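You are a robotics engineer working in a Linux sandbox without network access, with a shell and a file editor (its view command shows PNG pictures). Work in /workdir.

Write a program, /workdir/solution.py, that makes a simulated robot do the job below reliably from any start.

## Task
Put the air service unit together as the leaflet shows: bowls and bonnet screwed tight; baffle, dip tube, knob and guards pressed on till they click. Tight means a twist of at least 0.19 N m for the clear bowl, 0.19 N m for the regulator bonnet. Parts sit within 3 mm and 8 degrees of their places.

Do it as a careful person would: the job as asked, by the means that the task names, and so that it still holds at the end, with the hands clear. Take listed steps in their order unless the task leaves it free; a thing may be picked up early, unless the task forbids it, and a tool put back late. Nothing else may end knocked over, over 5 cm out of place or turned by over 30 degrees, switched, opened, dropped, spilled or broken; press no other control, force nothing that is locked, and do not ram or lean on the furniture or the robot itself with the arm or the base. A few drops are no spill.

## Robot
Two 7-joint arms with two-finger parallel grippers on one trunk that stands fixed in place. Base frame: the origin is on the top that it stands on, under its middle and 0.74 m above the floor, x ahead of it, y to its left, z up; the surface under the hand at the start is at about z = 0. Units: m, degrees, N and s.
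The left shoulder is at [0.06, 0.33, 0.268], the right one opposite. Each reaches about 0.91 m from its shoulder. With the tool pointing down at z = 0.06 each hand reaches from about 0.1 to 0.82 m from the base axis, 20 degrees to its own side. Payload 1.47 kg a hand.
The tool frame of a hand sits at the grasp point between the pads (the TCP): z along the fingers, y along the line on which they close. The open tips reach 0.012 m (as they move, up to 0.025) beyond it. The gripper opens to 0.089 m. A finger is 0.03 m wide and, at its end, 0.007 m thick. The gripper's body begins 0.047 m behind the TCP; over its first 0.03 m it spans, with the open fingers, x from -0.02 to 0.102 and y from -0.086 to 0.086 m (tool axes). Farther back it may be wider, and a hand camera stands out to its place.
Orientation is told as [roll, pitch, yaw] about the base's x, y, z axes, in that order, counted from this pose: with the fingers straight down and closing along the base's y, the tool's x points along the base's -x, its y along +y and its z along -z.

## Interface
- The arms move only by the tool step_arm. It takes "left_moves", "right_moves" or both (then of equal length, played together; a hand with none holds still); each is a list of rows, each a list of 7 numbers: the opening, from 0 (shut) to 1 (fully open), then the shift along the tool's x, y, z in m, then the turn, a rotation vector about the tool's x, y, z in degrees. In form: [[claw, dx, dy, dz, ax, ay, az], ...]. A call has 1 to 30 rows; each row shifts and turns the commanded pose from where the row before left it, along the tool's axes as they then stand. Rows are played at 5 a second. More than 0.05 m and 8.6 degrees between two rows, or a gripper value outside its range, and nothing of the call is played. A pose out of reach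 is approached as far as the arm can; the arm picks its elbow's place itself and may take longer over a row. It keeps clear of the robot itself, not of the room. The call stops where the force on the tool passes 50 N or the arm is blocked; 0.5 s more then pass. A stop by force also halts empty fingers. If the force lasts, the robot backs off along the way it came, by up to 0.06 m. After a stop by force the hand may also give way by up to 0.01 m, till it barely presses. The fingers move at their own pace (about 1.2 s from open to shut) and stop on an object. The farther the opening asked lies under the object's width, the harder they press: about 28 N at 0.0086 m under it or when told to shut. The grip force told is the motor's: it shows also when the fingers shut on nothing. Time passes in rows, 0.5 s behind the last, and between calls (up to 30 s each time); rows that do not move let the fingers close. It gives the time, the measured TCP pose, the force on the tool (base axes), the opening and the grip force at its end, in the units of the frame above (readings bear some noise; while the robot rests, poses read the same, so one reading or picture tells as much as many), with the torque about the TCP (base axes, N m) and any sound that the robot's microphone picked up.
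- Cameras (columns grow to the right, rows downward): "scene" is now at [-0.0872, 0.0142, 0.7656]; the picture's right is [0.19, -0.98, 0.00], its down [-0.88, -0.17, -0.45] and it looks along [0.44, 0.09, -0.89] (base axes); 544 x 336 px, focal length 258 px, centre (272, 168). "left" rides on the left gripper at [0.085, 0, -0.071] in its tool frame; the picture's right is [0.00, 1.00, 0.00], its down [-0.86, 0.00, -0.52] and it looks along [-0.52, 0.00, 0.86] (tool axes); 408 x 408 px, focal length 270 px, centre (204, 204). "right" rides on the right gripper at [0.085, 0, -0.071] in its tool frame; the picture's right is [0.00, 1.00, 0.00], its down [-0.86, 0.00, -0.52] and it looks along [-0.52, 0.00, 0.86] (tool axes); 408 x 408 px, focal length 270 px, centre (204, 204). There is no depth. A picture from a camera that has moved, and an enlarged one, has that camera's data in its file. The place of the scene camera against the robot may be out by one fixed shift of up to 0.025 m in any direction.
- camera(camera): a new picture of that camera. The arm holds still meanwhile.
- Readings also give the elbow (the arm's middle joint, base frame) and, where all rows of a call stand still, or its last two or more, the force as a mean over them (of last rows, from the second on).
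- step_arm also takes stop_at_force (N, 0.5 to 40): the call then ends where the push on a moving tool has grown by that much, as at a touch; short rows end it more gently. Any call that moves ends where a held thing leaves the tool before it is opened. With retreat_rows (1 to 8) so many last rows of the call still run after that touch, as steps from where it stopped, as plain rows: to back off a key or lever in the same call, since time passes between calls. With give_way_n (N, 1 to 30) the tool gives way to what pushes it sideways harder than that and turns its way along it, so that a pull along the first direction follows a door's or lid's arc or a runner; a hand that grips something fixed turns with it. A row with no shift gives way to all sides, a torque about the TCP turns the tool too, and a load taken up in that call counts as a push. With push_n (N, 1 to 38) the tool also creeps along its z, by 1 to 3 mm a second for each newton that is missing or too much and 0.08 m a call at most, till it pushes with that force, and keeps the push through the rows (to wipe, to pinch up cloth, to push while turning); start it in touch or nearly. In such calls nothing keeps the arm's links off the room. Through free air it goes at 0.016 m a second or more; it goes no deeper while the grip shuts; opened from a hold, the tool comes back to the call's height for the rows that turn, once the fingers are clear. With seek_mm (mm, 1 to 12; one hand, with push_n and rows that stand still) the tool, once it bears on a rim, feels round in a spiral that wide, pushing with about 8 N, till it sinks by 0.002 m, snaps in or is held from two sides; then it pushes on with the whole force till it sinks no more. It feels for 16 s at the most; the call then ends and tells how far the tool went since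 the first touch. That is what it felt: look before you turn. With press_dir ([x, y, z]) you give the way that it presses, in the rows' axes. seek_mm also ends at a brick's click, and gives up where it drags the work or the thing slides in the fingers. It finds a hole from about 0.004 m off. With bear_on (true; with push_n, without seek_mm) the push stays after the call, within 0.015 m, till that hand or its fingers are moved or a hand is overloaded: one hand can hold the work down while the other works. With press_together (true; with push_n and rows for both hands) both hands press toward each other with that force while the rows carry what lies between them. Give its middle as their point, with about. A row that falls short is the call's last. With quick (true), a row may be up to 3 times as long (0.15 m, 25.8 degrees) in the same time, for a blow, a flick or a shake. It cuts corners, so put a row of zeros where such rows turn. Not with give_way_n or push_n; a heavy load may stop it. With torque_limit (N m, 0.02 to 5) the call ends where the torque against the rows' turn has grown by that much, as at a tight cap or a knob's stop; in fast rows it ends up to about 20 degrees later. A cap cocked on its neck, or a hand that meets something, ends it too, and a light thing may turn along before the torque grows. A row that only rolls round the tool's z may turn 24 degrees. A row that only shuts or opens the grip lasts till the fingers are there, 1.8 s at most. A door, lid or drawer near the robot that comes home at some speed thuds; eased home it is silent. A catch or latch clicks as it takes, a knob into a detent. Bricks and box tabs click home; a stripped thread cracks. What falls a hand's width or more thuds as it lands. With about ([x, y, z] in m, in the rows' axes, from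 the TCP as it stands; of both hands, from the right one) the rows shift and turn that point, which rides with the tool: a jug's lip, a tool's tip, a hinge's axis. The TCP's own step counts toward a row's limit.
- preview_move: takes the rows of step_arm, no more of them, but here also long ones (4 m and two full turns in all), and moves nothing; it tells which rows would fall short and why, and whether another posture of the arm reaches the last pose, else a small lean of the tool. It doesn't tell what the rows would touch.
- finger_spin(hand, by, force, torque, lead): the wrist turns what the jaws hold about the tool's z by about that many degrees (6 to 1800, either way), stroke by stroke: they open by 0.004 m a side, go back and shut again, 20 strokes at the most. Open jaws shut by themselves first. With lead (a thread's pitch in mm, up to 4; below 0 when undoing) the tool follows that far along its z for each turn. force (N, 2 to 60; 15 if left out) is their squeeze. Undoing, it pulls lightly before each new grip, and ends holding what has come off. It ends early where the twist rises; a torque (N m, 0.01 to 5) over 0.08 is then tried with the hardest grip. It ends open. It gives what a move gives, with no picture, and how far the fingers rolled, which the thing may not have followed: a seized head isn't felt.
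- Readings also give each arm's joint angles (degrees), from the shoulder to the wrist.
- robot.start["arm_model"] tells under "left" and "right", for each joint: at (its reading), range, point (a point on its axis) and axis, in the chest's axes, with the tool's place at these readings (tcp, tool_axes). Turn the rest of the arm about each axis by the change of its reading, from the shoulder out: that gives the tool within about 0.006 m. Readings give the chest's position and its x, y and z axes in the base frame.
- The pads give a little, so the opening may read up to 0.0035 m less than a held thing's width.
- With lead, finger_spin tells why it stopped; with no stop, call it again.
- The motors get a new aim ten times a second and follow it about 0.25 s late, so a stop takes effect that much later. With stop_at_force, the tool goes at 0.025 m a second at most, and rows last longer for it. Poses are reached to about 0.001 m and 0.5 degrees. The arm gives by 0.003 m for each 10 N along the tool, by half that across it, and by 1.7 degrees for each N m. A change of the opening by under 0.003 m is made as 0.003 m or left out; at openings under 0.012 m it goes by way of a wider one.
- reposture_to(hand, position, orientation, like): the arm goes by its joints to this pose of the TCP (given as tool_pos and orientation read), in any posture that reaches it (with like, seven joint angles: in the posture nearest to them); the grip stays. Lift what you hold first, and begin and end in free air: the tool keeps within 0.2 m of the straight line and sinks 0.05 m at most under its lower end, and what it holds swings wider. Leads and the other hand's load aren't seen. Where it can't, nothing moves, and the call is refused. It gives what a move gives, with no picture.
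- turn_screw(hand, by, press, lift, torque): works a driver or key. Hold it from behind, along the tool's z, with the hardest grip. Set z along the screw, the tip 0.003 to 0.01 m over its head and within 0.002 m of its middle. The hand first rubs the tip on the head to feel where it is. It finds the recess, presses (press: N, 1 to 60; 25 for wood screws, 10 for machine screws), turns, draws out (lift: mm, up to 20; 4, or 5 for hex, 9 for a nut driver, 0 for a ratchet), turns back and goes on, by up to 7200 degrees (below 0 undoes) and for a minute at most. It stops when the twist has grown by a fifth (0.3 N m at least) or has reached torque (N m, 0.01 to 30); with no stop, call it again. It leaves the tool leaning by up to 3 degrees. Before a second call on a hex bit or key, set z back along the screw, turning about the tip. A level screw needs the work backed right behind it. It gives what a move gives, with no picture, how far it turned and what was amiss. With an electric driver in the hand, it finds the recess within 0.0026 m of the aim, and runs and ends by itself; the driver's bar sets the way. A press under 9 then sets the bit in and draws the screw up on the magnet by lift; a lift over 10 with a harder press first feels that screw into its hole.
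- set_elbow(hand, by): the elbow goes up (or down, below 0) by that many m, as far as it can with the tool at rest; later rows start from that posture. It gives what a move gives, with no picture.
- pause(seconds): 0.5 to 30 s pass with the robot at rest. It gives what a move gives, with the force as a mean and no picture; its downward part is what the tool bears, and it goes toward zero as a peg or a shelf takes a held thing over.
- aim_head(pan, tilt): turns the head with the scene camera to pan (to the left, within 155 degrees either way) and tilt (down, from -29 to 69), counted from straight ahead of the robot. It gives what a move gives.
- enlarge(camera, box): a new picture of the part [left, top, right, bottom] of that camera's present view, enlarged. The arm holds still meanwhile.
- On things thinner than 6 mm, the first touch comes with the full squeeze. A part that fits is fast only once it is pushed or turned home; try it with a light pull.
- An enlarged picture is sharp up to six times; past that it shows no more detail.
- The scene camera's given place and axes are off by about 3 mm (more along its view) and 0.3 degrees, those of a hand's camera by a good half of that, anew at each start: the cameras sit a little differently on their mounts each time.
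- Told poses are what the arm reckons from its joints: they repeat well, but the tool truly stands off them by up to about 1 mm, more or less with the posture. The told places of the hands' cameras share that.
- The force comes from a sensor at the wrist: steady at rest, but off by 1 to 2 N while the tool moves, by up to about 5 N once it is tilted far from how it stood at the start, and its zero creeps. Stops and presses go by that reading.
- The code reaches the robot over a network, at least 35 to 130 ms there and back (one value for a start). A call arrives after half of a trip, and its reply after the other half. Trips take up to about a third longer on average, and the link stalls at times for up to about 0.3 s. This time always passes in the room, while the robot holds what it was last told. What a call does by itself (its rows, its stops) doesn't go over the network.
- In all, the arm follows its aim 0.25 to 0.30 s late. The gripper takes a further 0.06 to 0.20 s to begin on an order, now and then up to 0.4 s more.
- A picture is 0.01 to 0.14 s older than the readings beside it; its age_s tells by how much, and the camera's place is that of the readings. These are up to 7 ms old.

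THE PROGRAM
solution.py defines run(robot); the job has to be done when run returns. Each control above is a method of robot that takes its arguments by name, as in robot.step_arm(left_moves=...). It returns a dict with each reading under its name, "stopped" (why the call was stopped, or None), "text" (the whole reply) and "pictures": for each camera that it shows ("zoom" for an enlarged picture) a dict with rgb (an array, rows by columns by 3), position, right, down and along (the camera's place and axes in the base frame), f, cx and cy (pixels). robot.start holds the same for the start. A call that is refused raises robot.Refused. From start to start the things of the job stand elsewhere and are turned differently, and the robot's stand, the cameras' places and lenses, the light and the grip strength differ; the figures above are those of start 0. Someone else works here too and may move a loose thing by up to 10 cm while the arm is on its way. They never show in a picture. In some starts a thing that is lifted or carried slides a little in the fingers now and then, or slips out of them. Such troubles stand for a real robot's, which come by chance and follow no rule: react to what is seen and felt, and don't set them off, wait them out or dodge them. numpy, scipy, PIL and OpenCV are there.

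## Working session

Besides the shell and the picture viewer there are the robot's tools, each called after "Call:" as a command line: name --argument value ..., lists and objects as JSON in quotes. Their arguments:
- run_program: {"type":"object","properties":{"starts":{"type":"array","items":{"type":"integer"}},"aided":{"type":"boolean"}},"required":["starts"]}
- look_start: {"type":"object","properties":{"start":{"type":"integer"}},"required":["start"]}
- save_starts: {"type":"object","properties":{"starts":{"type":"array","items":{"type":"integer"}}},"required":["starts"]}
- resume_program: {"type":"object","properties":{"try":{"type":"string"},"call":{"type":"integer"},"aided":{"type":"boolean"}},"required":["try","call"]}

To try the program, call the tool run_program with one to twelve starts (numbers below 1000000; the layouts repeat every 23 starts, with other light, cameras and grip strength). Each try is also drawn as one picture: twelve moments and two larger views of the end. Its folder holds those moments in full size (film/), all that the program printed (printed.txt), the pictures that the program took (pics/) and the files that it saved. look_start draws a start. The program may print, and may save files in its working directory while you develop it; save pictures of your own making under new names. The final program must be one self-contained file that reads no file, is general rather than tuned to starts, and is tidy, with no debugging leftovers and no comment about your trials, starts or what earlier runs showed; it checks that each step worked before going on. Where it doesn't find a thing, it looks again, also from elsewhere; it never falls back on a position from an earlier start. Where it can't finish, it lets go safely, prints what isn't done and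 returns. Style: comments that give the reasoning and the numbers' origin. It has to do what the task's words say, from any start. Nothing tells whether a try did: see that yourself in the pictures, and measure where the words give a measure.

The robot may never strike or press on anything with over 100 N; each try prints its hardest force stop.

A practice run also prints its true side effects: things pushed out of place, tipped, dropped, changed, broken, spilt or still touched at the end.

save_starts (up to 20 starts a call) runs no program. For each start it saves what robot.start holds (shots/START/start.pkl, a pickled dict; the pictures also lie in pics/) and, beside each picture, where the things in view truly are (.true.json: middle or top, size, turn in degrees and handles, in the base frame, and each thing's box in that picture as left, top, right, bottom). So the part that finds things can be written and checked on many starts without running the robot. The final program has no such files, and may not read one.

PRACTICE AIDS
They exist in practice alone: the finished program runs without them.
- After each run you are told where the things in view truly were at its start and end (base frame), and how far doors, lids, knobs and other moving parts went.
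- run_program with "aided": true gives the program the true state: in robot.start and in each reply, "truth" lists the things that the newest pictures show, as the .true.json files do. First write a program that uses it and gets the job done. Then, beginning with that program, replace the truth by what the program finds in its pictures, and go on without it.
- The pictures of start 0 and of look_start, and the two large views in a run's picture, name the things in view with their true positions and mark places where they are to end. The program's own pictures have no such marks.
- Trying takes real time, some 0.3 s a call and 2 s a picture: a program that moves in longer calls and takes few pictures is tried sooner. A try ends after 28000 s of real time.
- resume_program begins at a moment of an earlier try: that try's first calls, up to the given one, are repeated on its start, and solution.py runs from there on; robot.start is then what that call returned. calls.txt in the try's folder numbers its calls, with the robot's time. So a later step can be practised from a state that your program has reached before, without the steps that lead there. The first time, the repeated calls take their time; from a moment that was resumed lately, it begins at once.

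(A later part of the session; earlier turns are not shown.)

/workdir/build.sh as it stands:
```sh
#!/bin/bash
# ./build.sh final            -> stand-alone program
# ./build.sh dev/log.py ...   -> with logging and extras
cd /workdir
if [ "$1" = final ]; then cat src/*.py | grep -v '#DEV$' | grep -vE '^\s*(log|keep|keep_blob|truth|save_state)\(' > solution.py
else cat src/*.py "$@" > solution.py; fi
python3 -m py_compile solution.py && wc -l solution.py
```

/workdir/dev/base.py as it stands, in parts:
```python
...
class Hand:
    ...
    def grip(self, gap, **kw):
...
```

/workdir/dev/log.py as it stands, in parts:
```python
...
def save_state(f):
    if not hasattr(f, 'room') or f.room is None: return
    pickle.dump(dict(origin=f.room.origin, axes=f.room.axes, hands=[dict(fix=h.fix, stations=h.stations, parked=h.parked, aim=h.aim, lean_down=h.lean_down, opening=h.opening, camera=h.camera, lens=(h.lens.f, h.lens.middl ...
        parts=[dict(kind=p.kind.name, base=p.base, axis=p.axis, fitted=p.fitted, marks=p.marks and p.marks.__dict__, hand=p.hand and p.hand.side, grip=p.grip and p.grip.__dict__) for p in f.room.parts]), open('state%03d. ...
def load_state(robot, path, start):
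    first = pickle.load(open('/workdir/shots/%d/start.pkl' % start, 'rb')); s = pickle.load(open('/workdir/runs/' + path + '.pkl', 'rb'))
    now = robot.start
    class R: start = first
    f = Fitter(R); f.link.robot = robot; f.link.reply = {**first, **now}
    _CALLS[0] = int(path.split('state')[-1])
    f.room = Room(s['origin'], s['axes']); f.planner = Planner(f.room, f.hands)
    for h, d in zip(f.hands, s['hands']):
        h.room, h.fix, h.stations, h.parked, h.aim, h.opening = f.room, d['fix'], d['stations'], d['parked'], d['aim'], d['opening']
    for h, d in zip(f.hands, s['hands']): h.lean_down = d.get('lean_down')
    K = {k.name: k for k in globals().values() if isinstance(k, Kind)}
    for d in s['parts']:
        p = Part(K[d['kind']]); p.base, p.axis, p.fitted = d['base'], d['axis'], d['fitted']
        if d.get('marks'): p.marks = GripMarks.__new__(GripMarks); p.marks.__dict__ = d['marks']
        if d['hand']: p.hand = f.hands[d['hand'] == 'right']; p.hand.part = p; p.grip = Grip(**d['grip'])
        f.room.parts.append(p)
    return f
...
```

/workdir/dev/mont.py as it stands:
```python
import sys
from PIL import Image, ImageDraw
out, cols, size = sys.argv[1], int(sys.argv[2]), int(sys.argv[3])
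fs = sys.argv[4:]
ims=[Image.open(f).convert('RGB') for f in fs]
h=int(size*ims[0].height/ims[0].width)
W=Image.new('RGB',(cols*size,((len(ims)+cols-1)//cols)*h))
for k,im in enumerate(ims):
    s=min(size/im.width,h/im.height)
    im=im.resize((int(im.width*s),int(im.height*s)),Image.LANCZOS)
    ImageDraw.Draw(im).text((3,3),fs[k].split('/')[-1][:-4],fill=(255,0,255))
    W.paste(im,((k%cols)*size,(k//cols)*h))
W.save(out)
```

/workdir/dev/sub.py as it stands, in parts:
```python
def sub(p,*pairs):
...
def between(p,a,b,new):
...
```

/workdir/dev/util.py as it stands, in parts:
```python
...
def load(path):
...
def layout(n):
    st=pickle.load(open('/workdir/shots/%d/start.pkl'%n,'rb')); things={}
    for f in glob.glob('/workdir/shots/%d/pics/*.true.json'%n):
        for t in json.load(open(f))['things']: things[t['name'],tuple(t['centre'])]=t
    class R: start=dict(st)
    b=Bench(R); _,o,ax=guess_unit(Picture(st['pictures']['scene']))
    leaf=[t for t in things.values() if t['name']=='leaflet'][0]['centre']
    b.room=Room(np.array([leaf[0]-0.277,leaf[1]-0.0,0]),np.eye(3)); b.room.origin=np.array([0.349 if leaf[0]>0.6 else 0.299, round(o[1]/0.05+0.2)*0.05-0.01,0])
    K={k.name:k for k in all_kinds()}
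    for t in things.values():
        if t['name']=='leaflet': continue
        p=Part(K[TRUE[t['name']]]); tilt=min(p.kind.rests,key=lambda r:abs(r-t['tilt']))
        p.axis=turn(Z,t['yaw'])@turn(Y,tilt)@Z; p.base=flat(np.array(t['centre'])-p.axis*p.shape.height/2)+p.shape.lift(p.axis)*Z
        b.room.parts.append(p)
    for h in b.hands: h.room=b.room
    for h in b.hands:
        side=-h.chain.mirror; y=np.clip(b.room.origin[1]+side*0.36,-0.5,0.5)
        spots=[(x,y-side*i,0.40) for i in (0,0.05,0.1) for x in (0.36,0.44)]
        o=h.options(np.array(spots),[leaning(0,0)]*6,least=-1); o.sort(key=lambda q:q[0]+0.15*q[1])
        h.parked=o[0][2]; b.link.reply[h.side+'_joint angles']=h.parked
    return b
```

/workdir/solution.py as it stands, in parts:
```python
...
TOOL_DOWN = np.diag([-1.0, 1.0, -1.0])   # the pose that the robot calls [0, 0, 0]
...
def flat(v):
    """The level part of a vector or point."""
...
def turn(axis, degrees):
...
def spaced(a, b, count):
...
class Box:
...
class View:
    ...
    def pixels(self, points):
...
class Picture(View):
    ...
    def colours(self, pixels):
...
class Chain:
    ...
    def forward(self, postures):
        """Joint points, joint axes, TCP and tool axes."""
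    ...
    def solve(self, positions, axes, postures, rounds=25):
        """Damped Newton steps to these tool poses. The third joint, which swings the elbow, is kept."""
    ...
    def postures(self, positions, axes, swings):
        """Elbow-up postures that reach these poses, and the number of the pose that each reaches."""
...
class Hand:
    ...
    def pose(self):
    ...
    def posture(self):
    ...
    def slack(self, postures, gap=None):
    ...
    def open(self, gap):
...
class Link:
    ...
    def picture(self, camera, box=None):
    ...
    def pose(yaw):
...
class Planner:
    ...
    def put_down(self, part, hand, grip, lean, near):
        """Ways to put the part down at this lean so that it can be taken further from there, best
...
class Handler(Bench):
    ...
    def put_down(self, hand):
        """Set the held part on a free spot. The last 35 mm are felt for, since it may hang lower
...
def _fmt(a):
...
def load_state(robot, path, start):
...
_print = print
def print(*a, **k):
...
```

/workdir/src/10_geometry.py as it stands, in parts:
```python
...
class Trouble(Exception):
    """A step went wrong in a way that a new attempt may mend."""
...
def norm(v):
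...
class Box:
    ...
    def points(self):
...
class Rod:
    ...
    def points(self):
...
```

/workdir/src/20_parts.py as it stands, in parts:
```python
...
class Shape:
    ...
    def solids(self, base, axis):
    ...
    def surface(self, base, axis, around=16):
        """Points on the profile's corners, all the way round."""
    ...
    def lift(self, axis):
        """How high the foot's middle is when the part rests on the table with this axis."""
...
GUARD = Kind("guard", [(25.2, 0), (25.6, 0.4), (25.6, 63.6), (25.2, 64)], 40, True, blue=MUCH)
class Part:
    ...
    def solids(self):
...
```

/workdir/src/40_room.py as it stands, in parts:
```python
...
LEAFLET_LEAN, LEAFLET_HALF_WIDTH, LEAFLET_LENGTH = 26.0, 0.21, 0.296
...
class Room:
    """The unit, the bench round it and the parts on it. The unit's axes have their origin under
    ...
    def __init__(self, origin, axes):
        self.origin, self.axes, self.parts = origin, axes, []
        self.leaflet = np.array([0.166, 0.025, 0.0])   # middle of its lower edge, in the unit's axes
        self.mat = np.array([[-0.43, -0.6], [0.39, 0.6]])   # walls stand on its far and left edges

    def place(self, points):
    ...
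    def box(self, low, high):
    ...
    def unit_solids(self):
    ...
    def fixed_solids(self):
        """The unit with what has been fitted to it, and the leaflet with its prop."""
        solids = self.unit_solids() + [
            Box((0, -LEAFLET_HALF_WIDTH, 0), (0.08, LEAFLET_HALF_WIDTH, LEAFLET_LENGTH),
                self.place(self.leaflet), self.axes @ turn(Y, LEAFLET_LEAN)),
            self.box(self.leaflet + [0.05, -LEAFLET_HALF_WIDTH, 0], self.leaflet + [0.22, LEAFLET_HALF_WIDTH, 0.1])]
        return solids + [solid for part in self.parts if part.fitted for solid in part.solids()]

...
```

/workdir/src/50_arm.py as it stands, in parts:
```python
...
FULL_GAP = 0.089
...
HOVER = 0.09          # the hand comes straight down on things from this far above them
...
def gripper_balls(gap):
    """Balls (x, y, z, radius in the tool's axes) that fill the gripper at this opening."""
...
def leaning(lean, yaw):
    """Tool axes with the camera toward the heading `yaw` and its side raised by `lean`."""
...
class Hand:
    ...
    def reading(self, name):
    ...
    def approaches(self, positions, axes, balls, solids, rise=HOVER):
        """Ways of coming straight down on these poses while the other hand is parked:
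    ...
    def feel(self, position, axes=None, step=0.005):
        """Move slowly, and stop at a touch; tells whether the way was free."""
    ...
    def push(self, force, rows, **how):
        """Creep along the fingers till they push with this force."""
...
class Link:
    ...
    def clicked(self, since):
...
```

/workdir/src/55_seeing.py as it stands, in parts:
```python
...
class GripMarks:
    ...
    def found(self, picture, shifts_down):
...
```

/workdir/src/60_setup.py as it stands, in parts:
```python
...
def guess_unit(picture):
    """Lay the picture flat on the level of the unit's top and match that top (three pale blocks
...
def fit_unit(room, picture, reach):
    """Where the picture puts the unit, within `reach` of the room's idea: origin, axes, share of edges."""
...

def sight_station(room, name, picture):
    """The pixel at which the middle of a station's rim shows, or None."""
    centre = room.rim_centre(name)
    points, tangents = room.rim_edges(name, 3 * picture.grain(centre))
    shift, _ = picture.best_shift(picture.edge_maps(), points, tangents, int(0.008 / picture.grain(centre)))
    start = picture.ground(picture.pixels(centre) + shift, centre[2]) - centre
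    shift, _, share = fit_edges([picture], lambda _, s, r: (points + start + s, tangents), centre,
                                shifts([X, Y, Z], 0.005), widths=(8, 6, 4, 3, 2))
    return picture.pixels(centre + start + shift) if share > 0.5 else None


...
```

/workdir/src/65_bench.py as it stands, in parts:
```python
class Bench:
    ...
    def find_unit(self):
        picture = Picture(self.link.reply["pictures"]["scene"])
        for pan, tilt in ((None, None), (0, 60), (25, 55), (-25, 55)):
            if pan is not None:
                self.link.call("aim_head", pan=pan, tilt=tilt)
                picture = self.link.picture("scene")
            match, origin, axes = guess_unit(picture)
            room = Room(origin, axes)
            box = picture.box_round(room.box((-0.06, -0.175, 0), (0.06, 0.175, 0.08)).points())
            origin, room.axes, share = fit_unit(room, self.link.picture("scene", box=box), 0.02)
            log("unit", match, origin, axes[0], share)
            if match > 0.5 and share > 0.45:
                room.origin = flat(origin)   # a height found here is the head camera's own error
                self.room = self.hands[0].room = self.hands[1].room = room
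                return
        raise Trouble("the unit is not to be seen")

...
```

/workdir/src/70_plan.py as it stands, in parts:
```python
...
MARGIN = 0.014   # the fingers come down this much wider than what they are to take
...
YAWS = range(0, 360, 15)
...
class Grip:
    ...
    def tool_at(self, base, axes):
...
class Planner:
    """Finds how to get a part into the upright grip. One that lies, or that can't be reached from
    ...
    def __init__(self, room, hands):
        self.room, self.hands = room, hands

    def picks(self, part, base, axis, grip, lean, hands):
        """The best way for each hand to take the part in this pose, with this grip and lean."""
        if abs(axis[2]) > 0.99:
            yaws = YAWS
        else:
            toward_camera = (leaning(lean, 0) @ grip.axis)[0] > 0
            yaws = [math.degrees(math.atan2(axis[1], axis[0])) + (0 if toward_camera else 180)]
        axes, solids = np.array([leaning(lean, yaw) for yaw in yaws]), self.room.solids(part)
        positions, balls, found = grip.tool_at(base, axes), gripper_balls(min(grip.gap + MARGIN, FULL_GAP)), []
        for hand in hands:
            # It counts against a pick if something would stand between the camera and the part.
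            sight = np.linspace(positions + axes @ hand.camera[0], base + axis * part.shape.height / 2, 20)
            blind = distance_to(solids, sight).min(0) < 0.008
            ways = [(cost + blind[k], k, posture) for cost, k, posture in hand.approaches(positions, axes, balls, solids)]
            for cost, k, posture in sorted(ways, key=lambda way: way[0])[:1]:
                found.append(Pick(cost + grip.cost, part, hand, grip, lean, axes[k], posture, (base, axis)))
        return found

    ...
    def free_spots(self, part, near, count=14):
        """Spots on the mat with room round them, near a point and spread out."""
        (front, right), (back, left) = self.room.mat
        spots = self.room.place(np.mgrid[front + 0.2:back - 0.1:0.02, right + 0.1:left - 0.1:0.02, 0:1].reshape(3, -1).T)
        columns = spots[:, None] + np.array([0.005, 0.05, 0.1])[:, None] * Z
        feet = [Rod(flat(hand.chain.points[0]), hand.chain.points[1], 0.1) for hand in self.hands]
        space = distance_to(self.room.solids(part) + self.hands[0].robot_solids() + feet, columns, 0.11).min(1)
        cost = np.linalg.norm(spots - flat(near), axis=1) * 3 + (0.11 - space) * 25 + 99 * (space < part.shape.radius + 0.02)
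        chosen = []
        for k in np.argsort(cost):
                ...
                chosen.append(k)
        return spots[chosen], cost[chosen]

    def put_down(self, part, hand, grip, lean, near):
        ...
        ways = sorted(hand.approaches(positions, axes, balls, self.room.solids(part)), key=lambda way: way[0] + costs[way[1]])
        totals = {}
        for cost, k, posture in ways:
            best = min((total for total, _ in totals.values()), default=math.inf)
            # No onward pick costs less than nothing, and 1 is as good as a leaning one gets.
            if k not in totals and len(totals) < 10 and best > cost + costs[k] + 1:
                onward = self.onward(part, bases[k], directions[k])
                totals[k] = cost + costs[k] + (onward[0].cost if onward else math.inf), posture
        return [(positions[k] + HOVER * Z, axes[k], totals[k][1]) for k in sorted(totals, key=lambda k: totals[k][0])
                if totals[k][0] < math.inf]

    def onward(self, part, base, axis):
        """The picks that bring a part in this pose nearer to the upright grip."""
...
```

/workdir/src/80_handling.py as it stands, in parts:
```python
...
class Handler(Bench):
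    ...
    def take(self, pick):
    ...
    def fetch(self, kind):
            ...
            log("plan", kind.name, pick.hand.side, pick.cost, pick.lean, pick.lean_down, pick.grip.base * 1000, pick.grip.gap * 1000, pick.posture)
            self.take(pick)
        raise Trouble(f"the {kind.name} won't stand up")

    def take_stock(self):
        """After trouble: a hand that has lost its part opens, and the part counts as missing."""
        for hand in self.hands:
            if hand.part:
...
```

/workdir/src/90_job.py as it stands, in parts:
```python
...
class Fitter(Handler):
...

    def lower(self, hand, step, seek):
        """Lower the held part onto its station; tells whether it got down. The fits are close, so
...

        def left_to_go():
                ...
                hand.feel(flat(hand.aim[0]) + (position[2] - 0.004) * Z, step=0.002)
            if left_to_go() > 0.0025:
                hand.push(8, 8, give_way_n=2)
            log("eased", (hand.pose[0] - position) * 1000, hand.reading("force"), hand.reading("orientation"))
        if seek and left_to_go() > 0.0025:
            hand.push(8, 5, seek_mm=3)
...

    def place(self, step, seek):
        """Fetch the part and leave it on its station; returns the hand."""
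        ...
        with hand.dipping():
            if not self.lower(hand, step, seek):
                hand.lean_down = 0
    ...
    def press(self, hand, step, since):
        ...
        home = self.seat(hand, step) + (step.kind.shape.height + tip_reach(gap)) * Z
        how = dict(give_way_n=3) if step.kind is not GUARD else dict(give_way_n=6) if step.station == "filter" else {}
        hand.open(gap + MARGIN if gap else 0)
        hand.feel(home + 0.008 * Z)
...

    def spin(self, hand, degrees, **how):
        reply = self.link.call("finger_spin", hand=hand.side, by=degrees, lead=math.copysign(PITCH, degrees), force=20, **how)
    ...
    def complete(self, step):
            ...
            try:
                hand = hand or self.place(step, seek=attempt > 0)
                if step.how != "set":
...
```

```bash
cd /workdir && for s in 2 6; do echo "== $s"; grep -E -A34 "!! baffle" runs/026_start$s/log.txt | grep -vE "measure|identify|second" | cut -c1-330 | head -22; done; grep -hE "lowered|eased|sought" runs/026_start*/log.txt | awk '/lowered/{printf "\n"}{printf "%s | ", $0}' | sed -E 's/#[0-9]+ //g' | grep eased | cut -c1-330 | sort
```

```text
== 2
#177 !! baffle: the baffle does not go down
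#184    ~ step_arm 205.7000 [0.1998, 0.1499, 0.0316] F [0.0, 0.2, 0.7] gap 0.0175 row 19 (right hand): FORCE []
#184 put down baffle [0.242, -0.1243, 0.9053] [0.0, 0.2, 0.7] TRUE [0.0, -0.7, -0.6] tilt 4/0
#186 plan baffle right 0.0149 0 None [0.0, 0.0, 30.7] 18.0000 [73.77, 13.27, 0.0, 119.16, 0.0, 47.57, 13.79]
#194 gripped baffle 17.5000 18.0000 24.7 [-0.3948, -0.0409, -0.2] [0.1, -0.1, 0.9]
#197 in hand baffle 1276 0.8244 0.4994 0.0000 17.5000 TRUE [0.0, -0.3, -0.1] tilt 0/0
#200 in hand baffle 1276 0.8040 0.4833 0.0000 17.5000 TRUE [0.8, 0.1, -0.8] tilt 0/0
#202    ~ step_arm 225.5000 [0.3481, 0.078, 0.1477] F [-0.1, -0.5, 0.5] gap 0.0175 row 12 (right hand): FORCE []
#202 lowered baffle [0.08, -0.14, 5.23] [-0.1, -0.5, 0.5] [-0.05, 0.03, 0.0]
#203 eased [-0.12, -0.2405, -0.5672] [-0.8, -1.7, 5.9] [-0.2, 0.3, -150.0]
#207 sits baffle [0.0088, -0.6566, -0.3102] 0.9355 TRUE [-0.2221, -0.2572] z[112.0, 129.0] tilt 0
#211    ~ step_arm 238.3000 [0.3484, 0.0784, 0.1527] F [0.3, 0.0, 1.4] gap 0.0000 row 6 (right hand): FORCE []
#211 touch [0.1779, 0.1428, 0.7729] False 0.0000
#212 press 14 [0.1779, 0.0428, 0.4729] [-0.6, -1.7, 14.1] [-0.3, 0.6, -150.0] 0.0000
#213    ~ step_arm 242.6000 [0.3483, 0.078, 0.1516] F [-1.5, -1.4, 17.1] gap 0.0000  ['heard: snap']
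#213 press 18 [0.0779, -0.2572, -0.3271] [-1.5, -1.4, 17.1] [-0.3, 0.5, -150.0] 0.0000
#216 sits baffle [0.0154, -0.7101, 0.1603] 0.8839 TRUE [-0.2221, -0.2572] z[110.0, 127.0] tilt 0
#216 plan dip tube right 2.3852 -30 64 [-38.45, 0.0, 45.75] 14.0000 [-23.86, -3.39, 0.0, 142.73, 41.25, 49.3, 59.26]
#226 gripped dip tube 14.0000 14.0000 19.7 [0.6577, 0.6035, 0.1223] [1.4, -0.7, 0.5]
#229 in hand dip tube 704 0.9622 0.5373 0.0000 14.0000 TRUE [-0.8, 0.3, 0.0] tilt 93/94
#235    ~ step_arm 277.4000 [0.4587, -0.4061, 0.0542] F [-1.2, 0.5, -0.7] gap 0.0140 row 20 (right hand): FORCE []
#235 put down dip tube [0.8777, 0.461, 0.4552] [-1.2, 0.5, -0.7] TRUE [-0.6, -0.3, -0.3] tilt 1/0
== 6
#182 !! baffle: the baffle does not go down
#188    ~ step_arm 219.6000 [0.1664, 0.1102, 0.0305] F [0.0, 0.0, -0.1] gap 0.0181 row 19 (right hand): FORCE []
#188 put down baffle [0.2415, -0.1419, 0.36] [0.0, 0.0, -0.1] TRUE [-0.9, 0.2, -0.3] tilt 1/0
#190 plan baffle right 0.1436 0 None [0.0, 0.0, 30.7] 18.0000 [76.24, 5.44, 0.0, 129.54, -0.0, 45.02, 76.26]
#198 gripped baffle 18.1000 18.0000 25.1 [0.8295, 0.0123, -0.7] [-0.3, 0.1, 0.2]
#201 in hand baffle 873 0.8720 0.4620 0.0000 18.1000 TRUE [0.3, 0.5, -0.1] tilt 0/0
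#203 in hand baffle 873 0.8226 0.4895 0.1595 18.1000 TRUE [-0.1, 0.1, 0.1] tilt 0/0
#205    ~ step_arm 241.0000 [0.2984, -0.0215, 0.147] F [-0.2, -0.1, 0.2] gap 0.0181 row 11 (right hand): FORCE []
#205 lowered baffle [-0.27, 0.13, 5.22] [-0.2, -0.1, 0.2] [0.0, -0.03, 0.01]
#206 eased [-0.27, -0.07, 5.12] [-1.3, -2.0, 9.4] [0.0, 0.0, 165.1]
#207 sought [-0.3688, -0.6687, 0.0156] [0.0, -0.3, 1.4] [-0.5, 0.3, 165.1]
#211 sits baffle [-0.2151, -0.7311, 0.1451] 0.8075 TRUE [0.0819, -0.5698] z[112.0, 129.0] tilt 0
#215    ~ step_arm 256.8000 [0.2984, -0.021, 0.1528] F [0.0, -0.1, 0.4] gap 0.0000 row 6 (right hand): FORCE []
#215 touch [0.48, 0.43, 1.06] False 0.0000
#216 press 14 [0.5819, 0.5302, 0.7584] [-1.4, -2.6, 13.8] [-0.3, 0.2, 165.0] 0.0000
#217    ~ step_arm 261.2000 [0.2982, -0.021, 0.1517] F [-1.1, -2.8, 18.5] gap 0.0000  ['heard: snap']
#217 press 18 [0.2819, 0.4302, -0.0416] [-1.1, -2.8, 18.5] [-0.6, 0.3, 165.0] 0.0000
#220 sits baffle [0.0561, -0.6199, 0.9145] 0.8447 TRUE [0.0819, -0.5698] z[110.0, 127.0] tilt 0
#220 plan dip tube left 1.2214 0 0 [-52.5, 0.0, 16.63] 14.0000 [54.38, 25.9, 0.0, 101.1, -0.0, 53.0, -104.87]
#231 gripped dip tube 14.0000 14.0000 22.5 [0.05, -1.08, -0.61] [-0.2, 0.0, -0.3]
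#234 in hand dip tube 539 0.9279 0.4238 0.0000 14.0000 TRUE [-0.4, -0.1, -0.3] tilt 93/94
#240    ~ step_arm 300.2000 [0.4961, 0.2307, 0.0266] F [-0.3, 0.3, 0.4] gap 0.0140 row 20 (left hand): FORCE []
lowered baffle [-0.08, -0.14, 4.32] [0.5, -0.5, 0.0] [-0.01, 0.11, 0.0] | eased [-0.08, -0.54, -1.28] [0.6, -1.6, 8.2] [-0.1, 0.2, -165.1] | 
lowered baffle [-0.27, 0.13, 5.22] [-0.2, -0.1, 0.2] [0.0, -0.03, 0.01] | eased [-0.27, -0.07, 5.12] [-1.3, -2.0, 9.4] [0.0, 0.0, 165.1] | sought [-0.3688, -0.6687, 0.0156] [0.0, -0.3, 1.4] [-0.5, 0.3, 165.1] | 
lowered baffle [0.08, -0.14, 5.23] [-0.1, -0.5, 0.5] [-0.05, 0.03, 0.0] | eased [-0.12, -0.2405, -0.5672] [-0.8, -1.7, 5.9] [-0.2, 0.3, -150.0] | 
lowered baffle [0.12, 0.49, 4.93] [0.3, -0.1, 0.5] [0.0, 0.03, 0.01] | eased [0.52, 0.89, 4.73] [-0.6, -1.5, 7.9] [0.0, 0.1, -135.0] | 
lowered baffle [0.17, -0.86, 4.6] [-0.4, 0.1, 0.6] [-0.05, 0.01, 0.01] | eased [0.1668, -0.5609, -0.5998] [-1.6, -0.9, 7.8] [0.4, 0.1, -120.2] | 
lowered baffle [0.26, -0.04, 5.52] [0.1, -0.4, 0.0] [0.02, -0.02, 0.01] | eased [0.56, -0.04, 5.12] [-0.6, -1.7, 7.2] [0.1, 0.0, 135.1] | 
lowered diaphragm [0.28, -0.41, 5.01] [-0.2, 0.9, 0.4] [-0.1, -0.01, 0.0] | eased [-0.7239, 0.3895, 0.2068] [-2.3, 2.2, 8.2] [0.0, 0.0, -180.0] | 
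lowered diaphragm [0.39, 0.26, 4.82] [-0.3, -0.2, 0.4] [0.03, -0.01, 0.0] | eased [-0.2129, -0.5384, -0.0839] [0.0, -2.4, 7.1] [-0.1, 0.0, -60.2] | 
lowered diaphragm [0.47, 0.84, 4.68] [-0.1, -0.5, 0.5] [0.04, 0.02, 0.0] | eased [0.57, 1.04, 0.08] [-0.8, -1.8, 8.0] [0.0, 0.2, -104.9] | 
lowered diaphragm [0.58, -0.38, 4.6] [-0.1, 0.0, 0.9] [0.03, 0.01, 0.0] | eased [-0.5226, 0.4162, 0.0006] [0.0, -0.2, 5.9] [0.2, 0.2, -135.0] | 
lowered filter element [0.22, -0.21, 40.53] [0.4, -0.6, 0.0] [-0.03, 0.09, 0.0] | eased [0.0228, -0.6149, -0.1736] [0.6, -0.3, 0.3] [0.2, 0.1, -119.9] | 
lowered filter element [0.28, 0.19, 40.68] [-0.2, -0.2, -0.7] [0.01, -0.01, 0.0] | eased [0.1845, -0.1066, 0.18] [-0.4, -0.4, 0.4] [-0.2, 0.1, -119.8] | 
lowered knob [0.19, -0.09, 9.21] [0.2, 0.8, -0.6] [-0.02, 0.07, 0.03] | eased [0.385, 0.2085, -0.6947] [-0.2, 0.2, 6.4] [0.1, 0.0, -119.9] | 
lowered main spring [-0.11, -0.63, 12.56] [0.2, 0.1, -0.5] [0.0, 0.06, -0.01] | eased [0.1894, -0.3347, -0.0392] [-2.2, 2.9, 9.2] [-0.1, -0.2, 30.1] | 
lowered main spring [-0.27, -0.11, 12.63] [0.4, 0.4, 0.2] [-0.06, 0.06, 0.0] | eased [0.03, -0.31, -1.07] [-0.3, -1.5, 6.4] [0.0, 0.3, 164.7] | 
lowered main spring [0.08, 0.21, 12.05] [0.3, 0.4, 0.4] [-0.04, -0.01, -0.01] | eased [0.08, -0.19, -1.05] [-1.0, 1.3, 6.7] [0.1, -0.3, -105.0] | 
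lowered poppet spring [-0.08, 0.41, 4.42] [-0.7, -0.1, -0.3] [0.02, -0.04, 0.0] | eased [0.12, 0.31, -1.28] [-2.0, -0.3, 9.0] [0.1, 0.0, -29.9] | 
lowered swirl ring [0.38, 0.1, 50.33] [0.2, -0.3, 0.3] [0.03, 0.03, 0.01] | eased [0.2824, 0.0042, -0.0692] [-0.1, 0.0, 1.2] [-0.1, -0.1, -119.9] | 
lowered swirl ring [0.63, 0.59, 51.22] [-0.1, -0.1, 0.3] [-0.01, -0.02, 0.0] | eased [0.4264, -0.0131, 0.8182] [0.9, 0.1, 0.4] [0.2, 0.0, -150.0] | 
```

```bash
cd /workdir && cat > dev/t_state.py <<'E'
# usage: exec'd helper: offline fitter from a saved state with given postures
import sys; sys.path.insert(0,'/workdir')
exec(open('/workdir/solution.py').read())
log=lambda *a: _print(*[_fmt(x) for x in a])
def offline_state(path,start,postures={},gaps={}):
    class R: start={}
    f=load_state(R,path,start)
    for h in f.hands:
        q=postures.get(h.side)
        if q is None:
            p,ax=h.aim; q=h.parked
        else:
            q,good=h.chain.solve(h.aim[0][None],h.aim[1][None],[q]); q=q[0]
        f.link.reply[h.side+'_joint angles']=q
        _,_,tcp,tool=h.chain.forward(q)
        f.link.reply[h.side+'_tool_pos']=tcp[0]; f.link.reply[h.side+'_orientation']=Rotation.from_matrix(tool[0]@TOOL_DOWN).as_euler('xyz',degrees=True)
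        f.link.reply[h.side+'_finger_gap']=h.part.grip.gap if h.part else h.opening
    return f
E
cat > /tmp/t1.py <<'E'
exec(open('/workdir/dev/t_state.py').read())
f=offline_state('026_start0/state150',0,dict(left=[-42.93, -34.97, 0.0, 165.72, 1.04, 79.25, 1.57]))
h=f.hands[0]; print(h.aim[0],h.lean_down,h.posture,h.part.grip)
ways=f.planner.put_down(h.part,h,h.part.grip,h.lean_down,h.pose[0]); print(len(ways))
print('slack here',h.slack(h.posture[None]))
for w in ways: log(w[0],w[2],h.slack(w[2][None]))
E
python3 /tmp/t1.py
```

```text
!! [0.1556, 0.4132, 0.1218] -30 [-42.96, -35.23, 0.0, 165.87, 1.02, 79.35, 1.56] Grip(base=array([ 0.01024038, -0.        ,  0.03010243]), axis=array([-0.5      ,  0.       , -0.8660254]), gap=np.float64(0.026), cost=0.0)
#150 [0.15558109 0.41320002 0.12184611] -30 [-42.95750738 -35.23412842   0.         165.87366597   1.02238183
  79.35271963   1.55518905] Grip(base=array([ 0.01024038, -0.        ,  0.03010243]), axis=array([-0.5      ,  0.       , -0.8660254]), gap=np.float64(0.026), cost=0.0)
!! 0
#150 0
!! slack here [0.035]
#150 slack here [0.035]
```

```bash
cd /workdir && sed -i 's/^log=lambda.*/log=lambda *a: _print(*[_fmt(x) for x in a]); print=_print/' dev/t_state.py && cat >> /tmp/t1.py <<'E'
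P=f.planner; part=h.part; grip=part.grip; lean=-30
spots,costs=P.free_spots(part,h.pose[0]); log(spots,costs)
for l in (-30,0): log(l,leaning(l,0)@grip.axis, leaning(l,0))
axes = np.array([leaning(lean, yaw) for yaw in YAWS[::2]] * len(spots))
spots, costs = (np.repeat(values, len(YAWS[::2]), 0) for values in (spots, costs))
directions = axes @ grip.axis
bases = spots + part.shape.lift(directions[0]) * Z - directions * [1, 1, 0] * part.shape.height / 2
positions = bases - axes @ grip.base
held = part.shape.surface(grip.base, grip.axis, 10).reshape(-1, 3)
balls = np.vstack([gripper_balls(min(grip.gap + MARGIN, FULL_GAP)), np.hstack([held, np.full((len(held), 1), 0.012)])])
w=h.approaches(positions,axes,balls,f.room.solids(part)); log(len(w))
for c,k,q in w[:10]: log(c,bases[k],directions[k],len(P.onward(part,bases[k],directions[k])))
E
python3 /tmp/t1.py
```

```text
[0.15558109 0.41320002 0.12184611] -30 [-42.95750738 -35.23412842   0.         165.87366597   1.02238183
  79.35271963   1.55518905] Grip(base=array([ 0.01024038, -0.        ,  0.03010243]), axis=array([-0.5      ,  0.       , -0.8660254]), gap=np.float64(0.026), cost=0.0)
0
slack here [0.035]
[[0.2183, 0.4808, 0.0002], [0.1583, 0.5208, 0.0002], [0.2183, 0.5608, 0.0002], [0.1183, 0.5808, 0.0002], [0.1783, 0.6208, 0.0002], [0.2783, 0.6008, 0.0002], [0.2583, 0.4208, 0.0002], [0.2783, 0.5208, 0.0002], [0.4583, 0.6209, 0.0002], [0.5183, 0.5809, 0.0002], [0.5583, 0.5009, 0.0002], [0.3583, 0.6208, 0.0002], [0.5983, 0.5609, 0.0002], [0.1783, 0.4208, 0.0002]] [0.28, 0.32, 0.48, 0.52, 0.63, 0.67, 0.75, 1.02, 1.13, 1.2, 1.24, 1.29, 1.4, 1.59]
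-30 [0.0, 0.0, 1.0] [[0.866, 0.0, -0.5], [0.0, -1.0, 0.0], [-0.5, 0.0, -0.866]]
0 [-0.5, 0.0, 0.866] [[1.0, 0.0, 0.0], [0.0, -1.0, 0.0], [0.0, 0.0, -1.0]]
335
0.0453 [0.2183, 0.4808, 0.0002] [0.0, 0.0, 1.0] 0
0.0456 [0.1583, 0.5208, 0.0002] [0.0, 0.0, 1.0] 0
0.0460 [0.2583, 0.4208, 0.0002] [-0.0, 0.0, 1.0] 0
0.0493 [0.1583, 0.5208, 0.0002] [-0.0, 0.0, 1.0] 0
0.0496 [0.2183, 0.4808, 0.0002] [-0.0, 0.0, 1.0] 0
0.0499 [0.2183, 0.4808, 0.0002] [0.0, 0.0, 1.0] 0
0.0529 [0.2583, 0.4208, 0.0002] [0.0, 0.0, 1.0] 0
0.0540 [0.1183, 0.5808, 0.0002] [0.0, 0.0, 1.0] 1
0.0594 [0.2583, 0.4208, 0.0002] [0.0, 0.0, 1.0] 0
0.0595 [0.2183, 0.5608, 0.0002] [0.0, 0.0, 1.0] 1
```

```bash
cd /workdir && python3 dev/mont.py pics/a.png 3 544 $(for s in 3 5 9 14 17 12; do ls shots/$s/pics/*scene.png | head -1; done)
```

```text
(no output)
```

View /workdir/pics/a.png

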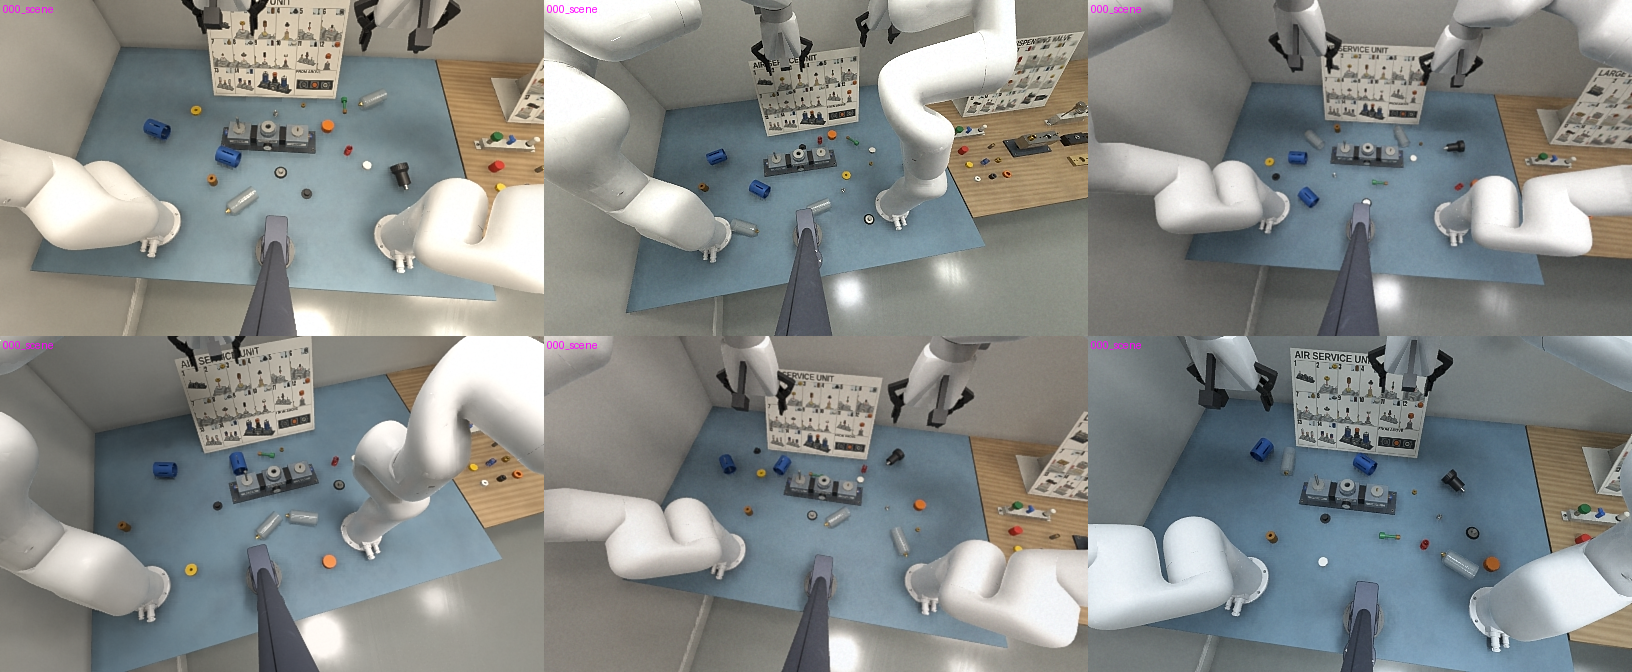

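```bash
cd /workdir && cat dev/sub.py && cat > /tmp/ed.py <<'E'
exec(open('dev/sub.py').read())
sub('src/40_room.py',
("""        self.leaflet = np.array([0.166, 0.025, 0.0])   # middle of its lower edge, in the unit's axes
""","""        self.leaflet = None   # the middle of its lower edge and its turn, in the unit's axes
"""),
("""        solids = self.unit_solids() + [
            Box((0, -LEAFLET_HALF_WIDTH, 0), (0.08, LEAFLET_HALF_WIDTH, LEAFLET_LENGTH),
                self.place(self.leaflet), self.axes @ turn(Y, LEAFLET_LEAN)),
            self.box(self.leaflet + [0.05, -LEAFLET_HALF_WIDTH, 0], self.leaflet + [0.22, LEAFLET_HALF_WIDTH, 0.1])]
""","""        edge, axes = self.place(self.leaflet[0]), self.axes @ self.leaflet[1]
        half = LEAFLET_HALF_WIDTH + 0.004   # its place is known to about a pixel of the head's picture
        solids = self.unit_solids() + [Box((-0.004, -half, 0), (0.08, half, LEAFLET_LENGTH), edge, axes @ turn(Y, LEAFLET_LEAN)),
                                       Box((0.05, -half, 0), (0.22, half, 0.1), edge, axes)]
"""))
sub('src/60_setup.py',
("""def sight_station(""",'''def fit_leaflet(room, picture):
    """Where the leaflet stands, in the unit's axes: the middle of its lower edge, its turn, and how
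    much paler than the blue mat it is there, just inside that edge and the foot of its sides."""
    def border(margin):
        half = LEAFLET_HALF_WIDTH + margin
        sides = [spaced((0, y, 0.01), (0, y, 0.1), 10) for y in (-half, half)]
        return np.vstack([spaced((0, -0.2, -margin), (0, 0.2, -margin), 20), *sides]) @ turn(Y, LEAFLET_LEAN).T

    places, tries = np.mgrid[0.1:0.25:0.003, -0.2:0.2:0.003, 0:1].reshape(3, -1).T, []
    for yaw in np.arange(-12, 13, 1.5):
        inside, outside = (np.log(picture.colours(picture.pixels(room.place(places[:, None] + border(margin) @ turn(Z, yaw).T))) + 12)
                           for margin in (-0.004, 0.004))
        paler = np.minimum(inside - outside, 0.5)[..., 0].mean(1)
        tries.append((places[paler.argmax()], turn(Z, yaw), paler.max()))
    return max(tries, key=lambda t: t[2])


def sight_station('''))
sub('src/65_bench.py',
("""            origin, room.axes, share = fit_unit(room, self.link.picture("scene", box=box), 0.02)
            log("unit", match, origin, axes[0], share)
            if match > 0.5 and share > 0.45:
                room.origin = flat(origin)   # a height found here is the head camera's own error
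""","""            room.origin, room.axes, share = fit_unit(room, self.link.picture("scene", box=box), 0.02)
            *room.leaflet, contrast = fit_leaflet(room, picture)
            log("unit", match, room.origin, axes[0], share, room.leaflet[0], room.leaflet[1][0], contrast)
            if match > 0.5 and share > 0.45 and contrast > 0.15:
                room.origin = flat(room.origin)   # a height found here is the head camera's own error
"""),
("the unit is not to be seen","the unit and its leaflet are not to be seen"))
E
python3 /tmp/ed.py && ./build.sh dev/log.py && cat > /tmp/t2.py <<'E'
exec(open('/workdir/solution.py').read()); exec(open('/workdir/dev/util.py').read()); print=_print
for n in range(20):
    st=pickle.load(open('/workdir/shots/%d/start.pkl'%n,'rb')); pic=Picture(st['pictures']['scene'])
    m,o,ax=guess_unit(pic); room=Room(o,ax); room.origin,room.axes,share=fit_unit(room,pic,0.02)
    t=time.time(); p,R,c=fit_leaflet(room,pic); t=time.time()-t
    th=[x for f in glob.glob('/workdir/shots/%d/pics/*.true.json'%n) for x in json.load(open(f))['things'] if x['name']=='leaflet']
    ox=0.348 if room.origin[0]>0.323 else 0.298; oy=round((room.origin[1]+0.01)/0.05)*0.05-0.01
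    print(n,np.round(room.origin,3),'fit',np.round(p,3),round(math.degrees(math.atan2(R[1,0],R[0,0])),1),round(c,2),'true',th and (np.round(np.array(th[0]['centre'][:2])-[ox+0.0965,oy],3),th[0]['yaw']+90),round(t,1))
E
python3 /tmp/t2.py
```

```text
def sub(p,*pairs):
    p='/workdir/src/'+p; s=open(p).read()
    for a,b in pairs:
        assert s.count(a)==1,(p,s.count(a),a)
        s=s.replace(a,b)
    open(p,'w').write(s)
def between(p,a,b,new):
    p='/workdir/src/'+p; s=open(p).read(); assert s.count(a)==1,(a,s.count(a)); i=s.index(a); j=s.index(b,i+1) if b else len(s)
    open(p,'w').write(s[:i]+new+s[j:])
0.3424486721940425 31
0.34247957026258663 31
stopped [-0.001  0.078  0.07   0.148  0.163]
refused [0.142 0.179 0.071 0.148 0.163]
refused [0.114 0.11  0.07  0.148 0.163]
refused [0.189 0.301 0.056 0.148 0.163]
refused [-0.006  0.085  0.047  0.148  0.163]
ok [0.06  0.09  0.072 0.148 0.163]
ok [0.01  0.128 0.065 0.142 0.163]
ok [ 0.068  0.101  0.072 -0.005  0.046]
ok [0.18  0.125 0.07  0.148 0.163]
23 (np.float64(0.24640496944170384), np.int64(5), array([-1.62429817e+01, -4.61873013e+01,  0.00000000e+00,  1.42740758e+02,
       -3.56558217e-03,  8.34524874e+01, -1.51270898e+02])) 0.02239513397216797
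[array([-1.62429817e+01, -4.61873013e+01,  0.00000000e+00,  1.42740758e+02,
       -3.56558217e-03,  8.34524874e+01, -1.51270898e+02])] 0.019881248474121094Traceback (most recent call last):
  File "/tmp/ed.py", line 2, in <module>
    sub('src/40_room.py',
    ~~~^^^^^^^^^^^^^^^^^^
    ("""        self.leaflet = np.array([0.166, 0.025, 0.0])   # middle of its lower edge, in the unit's axes
    ^^^^^^^^^^^^^^^^^^^^^^^^^^^^^^^^^^^^^^^^^^^^^^^^^^^^^^^^^^^^^^^^^^^^^^^^^^^^^^^^^^^^^^^^^^^^^^^^^^^^^^^^^
    ...<9 lines>...
                                           Box((0.05, -half, 0), (0.22, half, 0.1), edge, axes)]
                                           ^^^^^^^^^^^^^^^^^^^^^^^^^^^^^^^^^^^^^^^^^^^^^^^^^^^^^
    """))
    ^^^^^
  File "<string>", line 2, in sub
FileNotFoundError: [Errno 2] No such file or directory: '/workdir/src/src/40_room.py'
```

```bash
cd /workdir && ls /tmp/*.py | tr '\n' ' '; mkdir -p tmp && sed "s#'src/#'#" /tmp/ed.py > tmp/ed.py && python3 tmp/ed.py && ./build.sh dev/log.py && cat > dev/t_leaf.py <<'E'
exec(open('/workdir/solution.py').read()); exec(open('/workdir/dev/util.py').read()); print=_print
for n in range(20):
    st=pickle.load(open('/workdir/shots/%d/start.pkl'%n,'rb')); pic=Picture(st['pictures']['scene'])
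    m,o,ax=guess_unit(pic); room=Room(o,ax); room.origin,room.axes,share=fit_unit(room,pic,0.02)
    t=time.time(); p,R,c=fit_leaflet(room,pic); t=time.time()-t
    th=[x for f in glob.glob('/workdir/shots/%d/pics/*.true.json'%n) for x in json.load(open(f))['things'] if x['name']=='leaflet']
    ox=0.348 if room.origin[0]>0.323 else 0.298; oy=round((room.origin[1]+0.01)/0.05)*0.05-0.01
    print(n,np.round(room.origin,3),'fit',np.round(p,3),round(math.degrees(math.atan2(R[1,0],R[0,0])),1),round(float(c),2),'true',th and (np.round(np.array(th[0]['centre'][:2])-[ox+0.0965,oy],3),th[0]['yaw']+90),round(t,1))
E
python3 dev/t_leaf.py
```

```text
/tmp/ed.py /tmp/g.py /tmp/m.py /tmp/slide.py /tmp/t.py /tmp/t1.py /tmp/t2.py /tmp/t3.py 2065 solution.py
0 [ 0.358  0.128 -0.002] fit [0.169 0.025 0.   ] 0.0 0.43 true (array([0.165, 0.025]), 0.0) 0.4
1 [ 0.35  -0.08  -0.002] fit [0.184 0.001 0.   ] 0.0 0.4 true (array([0.182, 0.   ]), 0.0) 0.4
2 [ 0.342 -0.018 -0.002] fit [ 0.184 -0.002  0.   ] 0.0 0.39 true (array([0.182, 0.   ]), 0.0) 0.4
3 [ 0.37   0.042 -0.002] fit [ 0.178 -0.011  0.   ] 1.5 0.46 true (array([ 0.172, -0.007]), 1.0) 0.4
4 [ 0.343  0.032 -0.005] fit [0.187 0.001 0.   ] 0.0 0.47 true (array([0.182, 0.   ]), 0.0) 0.4
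5 [ 0.313 -0.009 -0.002] fit [ 0.163 -0.083  0.   ] 1.5 0.43 true (array([ 0.162, -0.081]), 2.0) 0.4
6 [ 0.307 -0.098  0.001] fit [ 0.175 -0.032  0.   ] 0.0 0.4 true (array([ 0.174, -0.031]), 1.0) 0.4
7 [ 0.33   0.055 -0.001] fit [0.184 0.001 0.   ] 0.0 0.47 true (array([0.182, 0.   ]), 0.0) 0.4
8 [ 0.348  0.06  -0.001] fit [ 0.184 -0.002  0.   ] -1.5 0.45 true (array([0.182, 0.   ]), 0.0) 0.4
9 [ 0.311  0.    -0.004] fit [ 0.178 -0.014  0.   ] 0.0 0.39 true (array([ 0.178, -0.011]), 0.0) 0.4
10 [ 0.348  0.026 -0.002] fit [0.184 0.001 0.   ] 0.0 0.45 true (array([0.182, 0.   ]), 0.0) 0.4
11 [ 0.309  0.096 -0.004] fit [ 0.187 -0.002  0.   ] 0.0 0.45 true (array([ 0.182, -0.   ]), 0.0) 0.4
12 [ 0.334  0.102 -0.003] fit [ 0.184 -0.002  0.   ] 0.0 0.48 true (array([ 0.182, -0.   ]), 0.0) 0.4
13 [ 0.336  0.14  -0.001] fit [0.187 0.001 0.   ] 0.0 0.47 true (array([0.182, 0.   ]), 0.0) 0.4
14 [ 0.301 -0.132 -0.003] fit [0.184 0.001 0.   ] 0.0 0.47 true [] 0.4
15 [0.341 0.041 0.001] fit [0.187 0.001 0.   ] 0.0 0.42 true (array([0.182, 0.   ]), 0.0) 0.4
16 [ 0.282  0.096 -0.006] fit [ 0.184 -0.002  0.   ] 0.0 0.48 true (array([ 0.182, -0.   ]), 0.0) 0.4
17 [ 0.349  0.051 -0.005] fit [0.175 0.052 0.   ] 1.5 0.41 true (array([0.172, 0.057]), 2.0) 0.4
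18 [ 0.276  0.086 -0.002] fit [ 0.184 -0.002  0.   ] 0.0 0.47 true (array([ 0.182, -0.   ]), 0.0) 0.4
19 [ 0.366  0.044 -0.002] fit [ 0.184 -0.002  0.   ] 0.0 0.42 true (array([0.182, 0.   ]), 0.0) 0.4
```

```bash
cd /workdir && rm -f /tmp/*.py; cat > tmp/ed.py <<'E'
exec(open('dev/sub.py').read())
sub('40_room.py',
("""        half = LEAFLET_HALF_WIDTH + 0.004   # its place is known to about a pixel of the head's picture
        solids = self.unit_solids() + [Box((-0.004, -half, 0)""","""        half = LEAFLET_HALF_WIDTH + 0.006   # its place is known to a pixel or two of the head's picture
        solids = self.unit_solids() + [Box((-0.006, -half, 0)"""))
sub('70_plan.py',
("hand.chain.points[1], 0.1) for hand in self.hands]","hand.chain.points[1], 0.15) for hand in self.hands]"),
("""        totals = {}
        for cost, k, posture in ways:
            best = min((total for total, _ in totals.values()), default=math.inf)
            # No onward pick costs less than nothing, and 1 is as good as a leaning one gets.
            if k not in totals and len(totals) < 10 and best > cost + costs[k] + 1:
                onward = self.onward(part, bases[k], directions[k])
                totals[k] = cost + costs[k] + (onward[0].cost if onward else math.inf), posture
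        return [(positions[k] + HOVER * Z, axes[k], totals[k][1]) for k in sorted(totals, key=lambda k: totals[k][0])
                if totals[k][0] < math.inf]
""","""        onward, found = {}, {}
        for cost, k, posture in ways:
            pose = (*spots[k], *directions[k].round(2))
            # Onward picks are slow to find, so a few will do; a good one that leans costs about 1.
            enough = found and (len(onward) > 10 or min(found.values())[0] < cost + costs[k] + 1)
            if pose not in onward and not enough and len(onward) < 40:
                onward[pose] = self.onward(part, bases[k], directions[k])
            if onward.get(pose) and k not in found:
                found[k] = cost + costs[k] + onward[pose][0].cost, k, posture
        return [(positions[k] + HOVER * Z, axes[k], posture) for _, k, posture in sorted(found.values())]
"""),
("""        self.room, self.hands = room, hands
""","""        self.room, self.hands = room, hands
        self.failures = []   # the tool poses of picks that went wrong
"""),
("""            ways = [(cost + blind[k], k, posture) for cost, k, posture in hand.approaches(positions, axes, balls, solids)]
""","""            ways = [(cost + blind[k] + self.failed(positions[k], axes[k]), k, posture)
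                    for cost, k, posture in hand.approaches(positions, axes, balls, solids)]
"""),
("""    def picks(self, part""",'''    def failed(self, position, axes):
        """How many picks much like this one have gone wrong."""
        return sum(norm(position - there) < 0.03 and norm(axes - facing) < 0.6 for there, facing in self.failures)

    def picks(self, part'''))
sub('80_handling.py',
("""            self.take(pick)
""","""            try:
                self.take(pick)
            except Trouble:
                self.planner.failures.append((pick.grip.tool_at(pick.end[0], pick.axes), pick.axes))
                raise
"""))
sub('90_job.py',
("def lower(self, hand, step, seek):","def lower(self, hand, step):"),
("if seek and left_to_go() > 0.0025:","if left_to_go() > 0.0025:"),
("def place(self, step, seek):","def place(self, step):"),
("self.lower(hand, step, seek)","self.lower(hand, step)"),
("self.place(step, seek=attempt > 0)","self.place(step)"),
("""        how = dict(give_way_n=3) if step.kind is not GUARD else dict(give_way_n=6) if step.station == "filter" else {}
""",""))
between('90_job.py','        hand.open(gap + MARGIN if gap else 0)','    def spin(','''        wide = gap and gap + MARGIN
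        hand.open(wide)
        hand.feel(home + 0.008 * Z)
        hand.open(gap)
        hand.feel(home - 0.005 * Z, step=0.002)
        log("touch", (hand.pose[0] - home) * 1000, hand.gap)
        for force in (14, 18, 22, 26, 30, 34, 38, 38):
            if not self.link.clicked(since) and -0.003 < hand.pose[0][2] - home[2] < 0.009:
                hand.push(force, 8, give_way_n=6 if gap else 3)
                log("press", force, (hand.pose[0] - home) * 1000, hand.reading("force"), hand.reading("orientation"), hand.gap)
        hand.open(wide)   # pads that rub on the bowl would wedge as they rise
        if not self.link.clicked(since):
            raise Trouble(f"the {step.kind.name} did not click")

''')
E
python3 tmp/ed.py && ./build.sh dev/log.py && python3 - <<'E'
s=open('/workdir/dev/util.py').read()
a=s.index("    leaf=[t for t"); b=s.index("    K={k.name")
s=s[:a]+"""    pic=Picture(st['pictures']['scene']); room=Room(o,ax); room.origin,room.axes,_=fit_unit(room,pic,0.02); *room.leaflet,_=fit_leaflet(room,pic)
    room.origin=np.array([0.348 if room.origin[0]>0.323 else 0.298, round((room.origin[1]+0.01)/0.05)*0.05-0.01,0]); room.axes=np.eye(3); b.room=room
"""+s[b:]
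open('/workdir/dev/util.py','w').write(s)
s=open('/workdir/dev/log.py').read()
s=s.replace("dict(origin=f.room.origin, axes=f.room.axes,","dict(origin=f.room.origin, axes=f.room.axes, leaflet=f.room.leaflet,").replace("f.planner = Planner(f.room, f.hands)","f.room.leaflet = s.get('leaflet', (np.array([0.17, 0.02, 0]), np.eye(3))); f.planner = Planner(f.room, f.hands)")
open('/workdir/dev/log.py','w').write(s)
E
./build.sh dev/log.py; cat dev/t_plan.py; nproc
```

```text
2075 solution.py
2075 solution.py
exec(open('/workdir/solution.py').read()); exec(open('/workdir/dev/util.py').read())
log=lambda *a:None
for n in map(int,sys.argv[1:]):
    b=layout(n); P=Planner(b.room,b.hands); out=[]; t00=time.time()
    for step in STEPS:
        s=''; parts=b.room.at_hand(step.kind)
        if not parts: out.append(step.kind.name+':unseen'); continue
        part=parts[0]
        for k in range(4):
            try: pk=P.plan(parts)
            except Trouble as t: s+='FAIL'; break
            part=pk.part; s+='%s%.1f'%(pk.hand.side[0].upper(),pk.cost)
            if pk.lean_down is None: break
            s+='(%d>%d)'%(pk.lean,pk.lean_down)
            pos,ax,_=P.put_down(part,pk.hand,pk.grip,pk.lean_down,part.middle())[0]
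            part.base,part.axis=pos-HOVER*Z+ax@pk.grip.base,ax@pk.grip.axis
        if s.count('(')>(step.kind.shape.height>0.05) or 'FAIL' in s or pk.cost>1.5: out.append(part.kind.name.replace(' ','')[:7]+':'+s)
        part.base,part.axis,part.fitted=b.room.station(step.station)+step.seat*MM*Z,Z,True
    print(n,' '.join(out),'%.0fs'%(time.time()-t00),flush=True)
2
```

```bash
cd /workdir && cp solution.py tmp/sol_a.py && sed 's#/workdir/solution.py#/workdir/tmp/sol_a.py#' dev/t_plan.py > tmp/t_plan.py && (python3 tmp/t_plan.py 9 11 17 14 16 18 > tmp/plan1.txt 2>&1 &) ; echo started
```

```text
started
```

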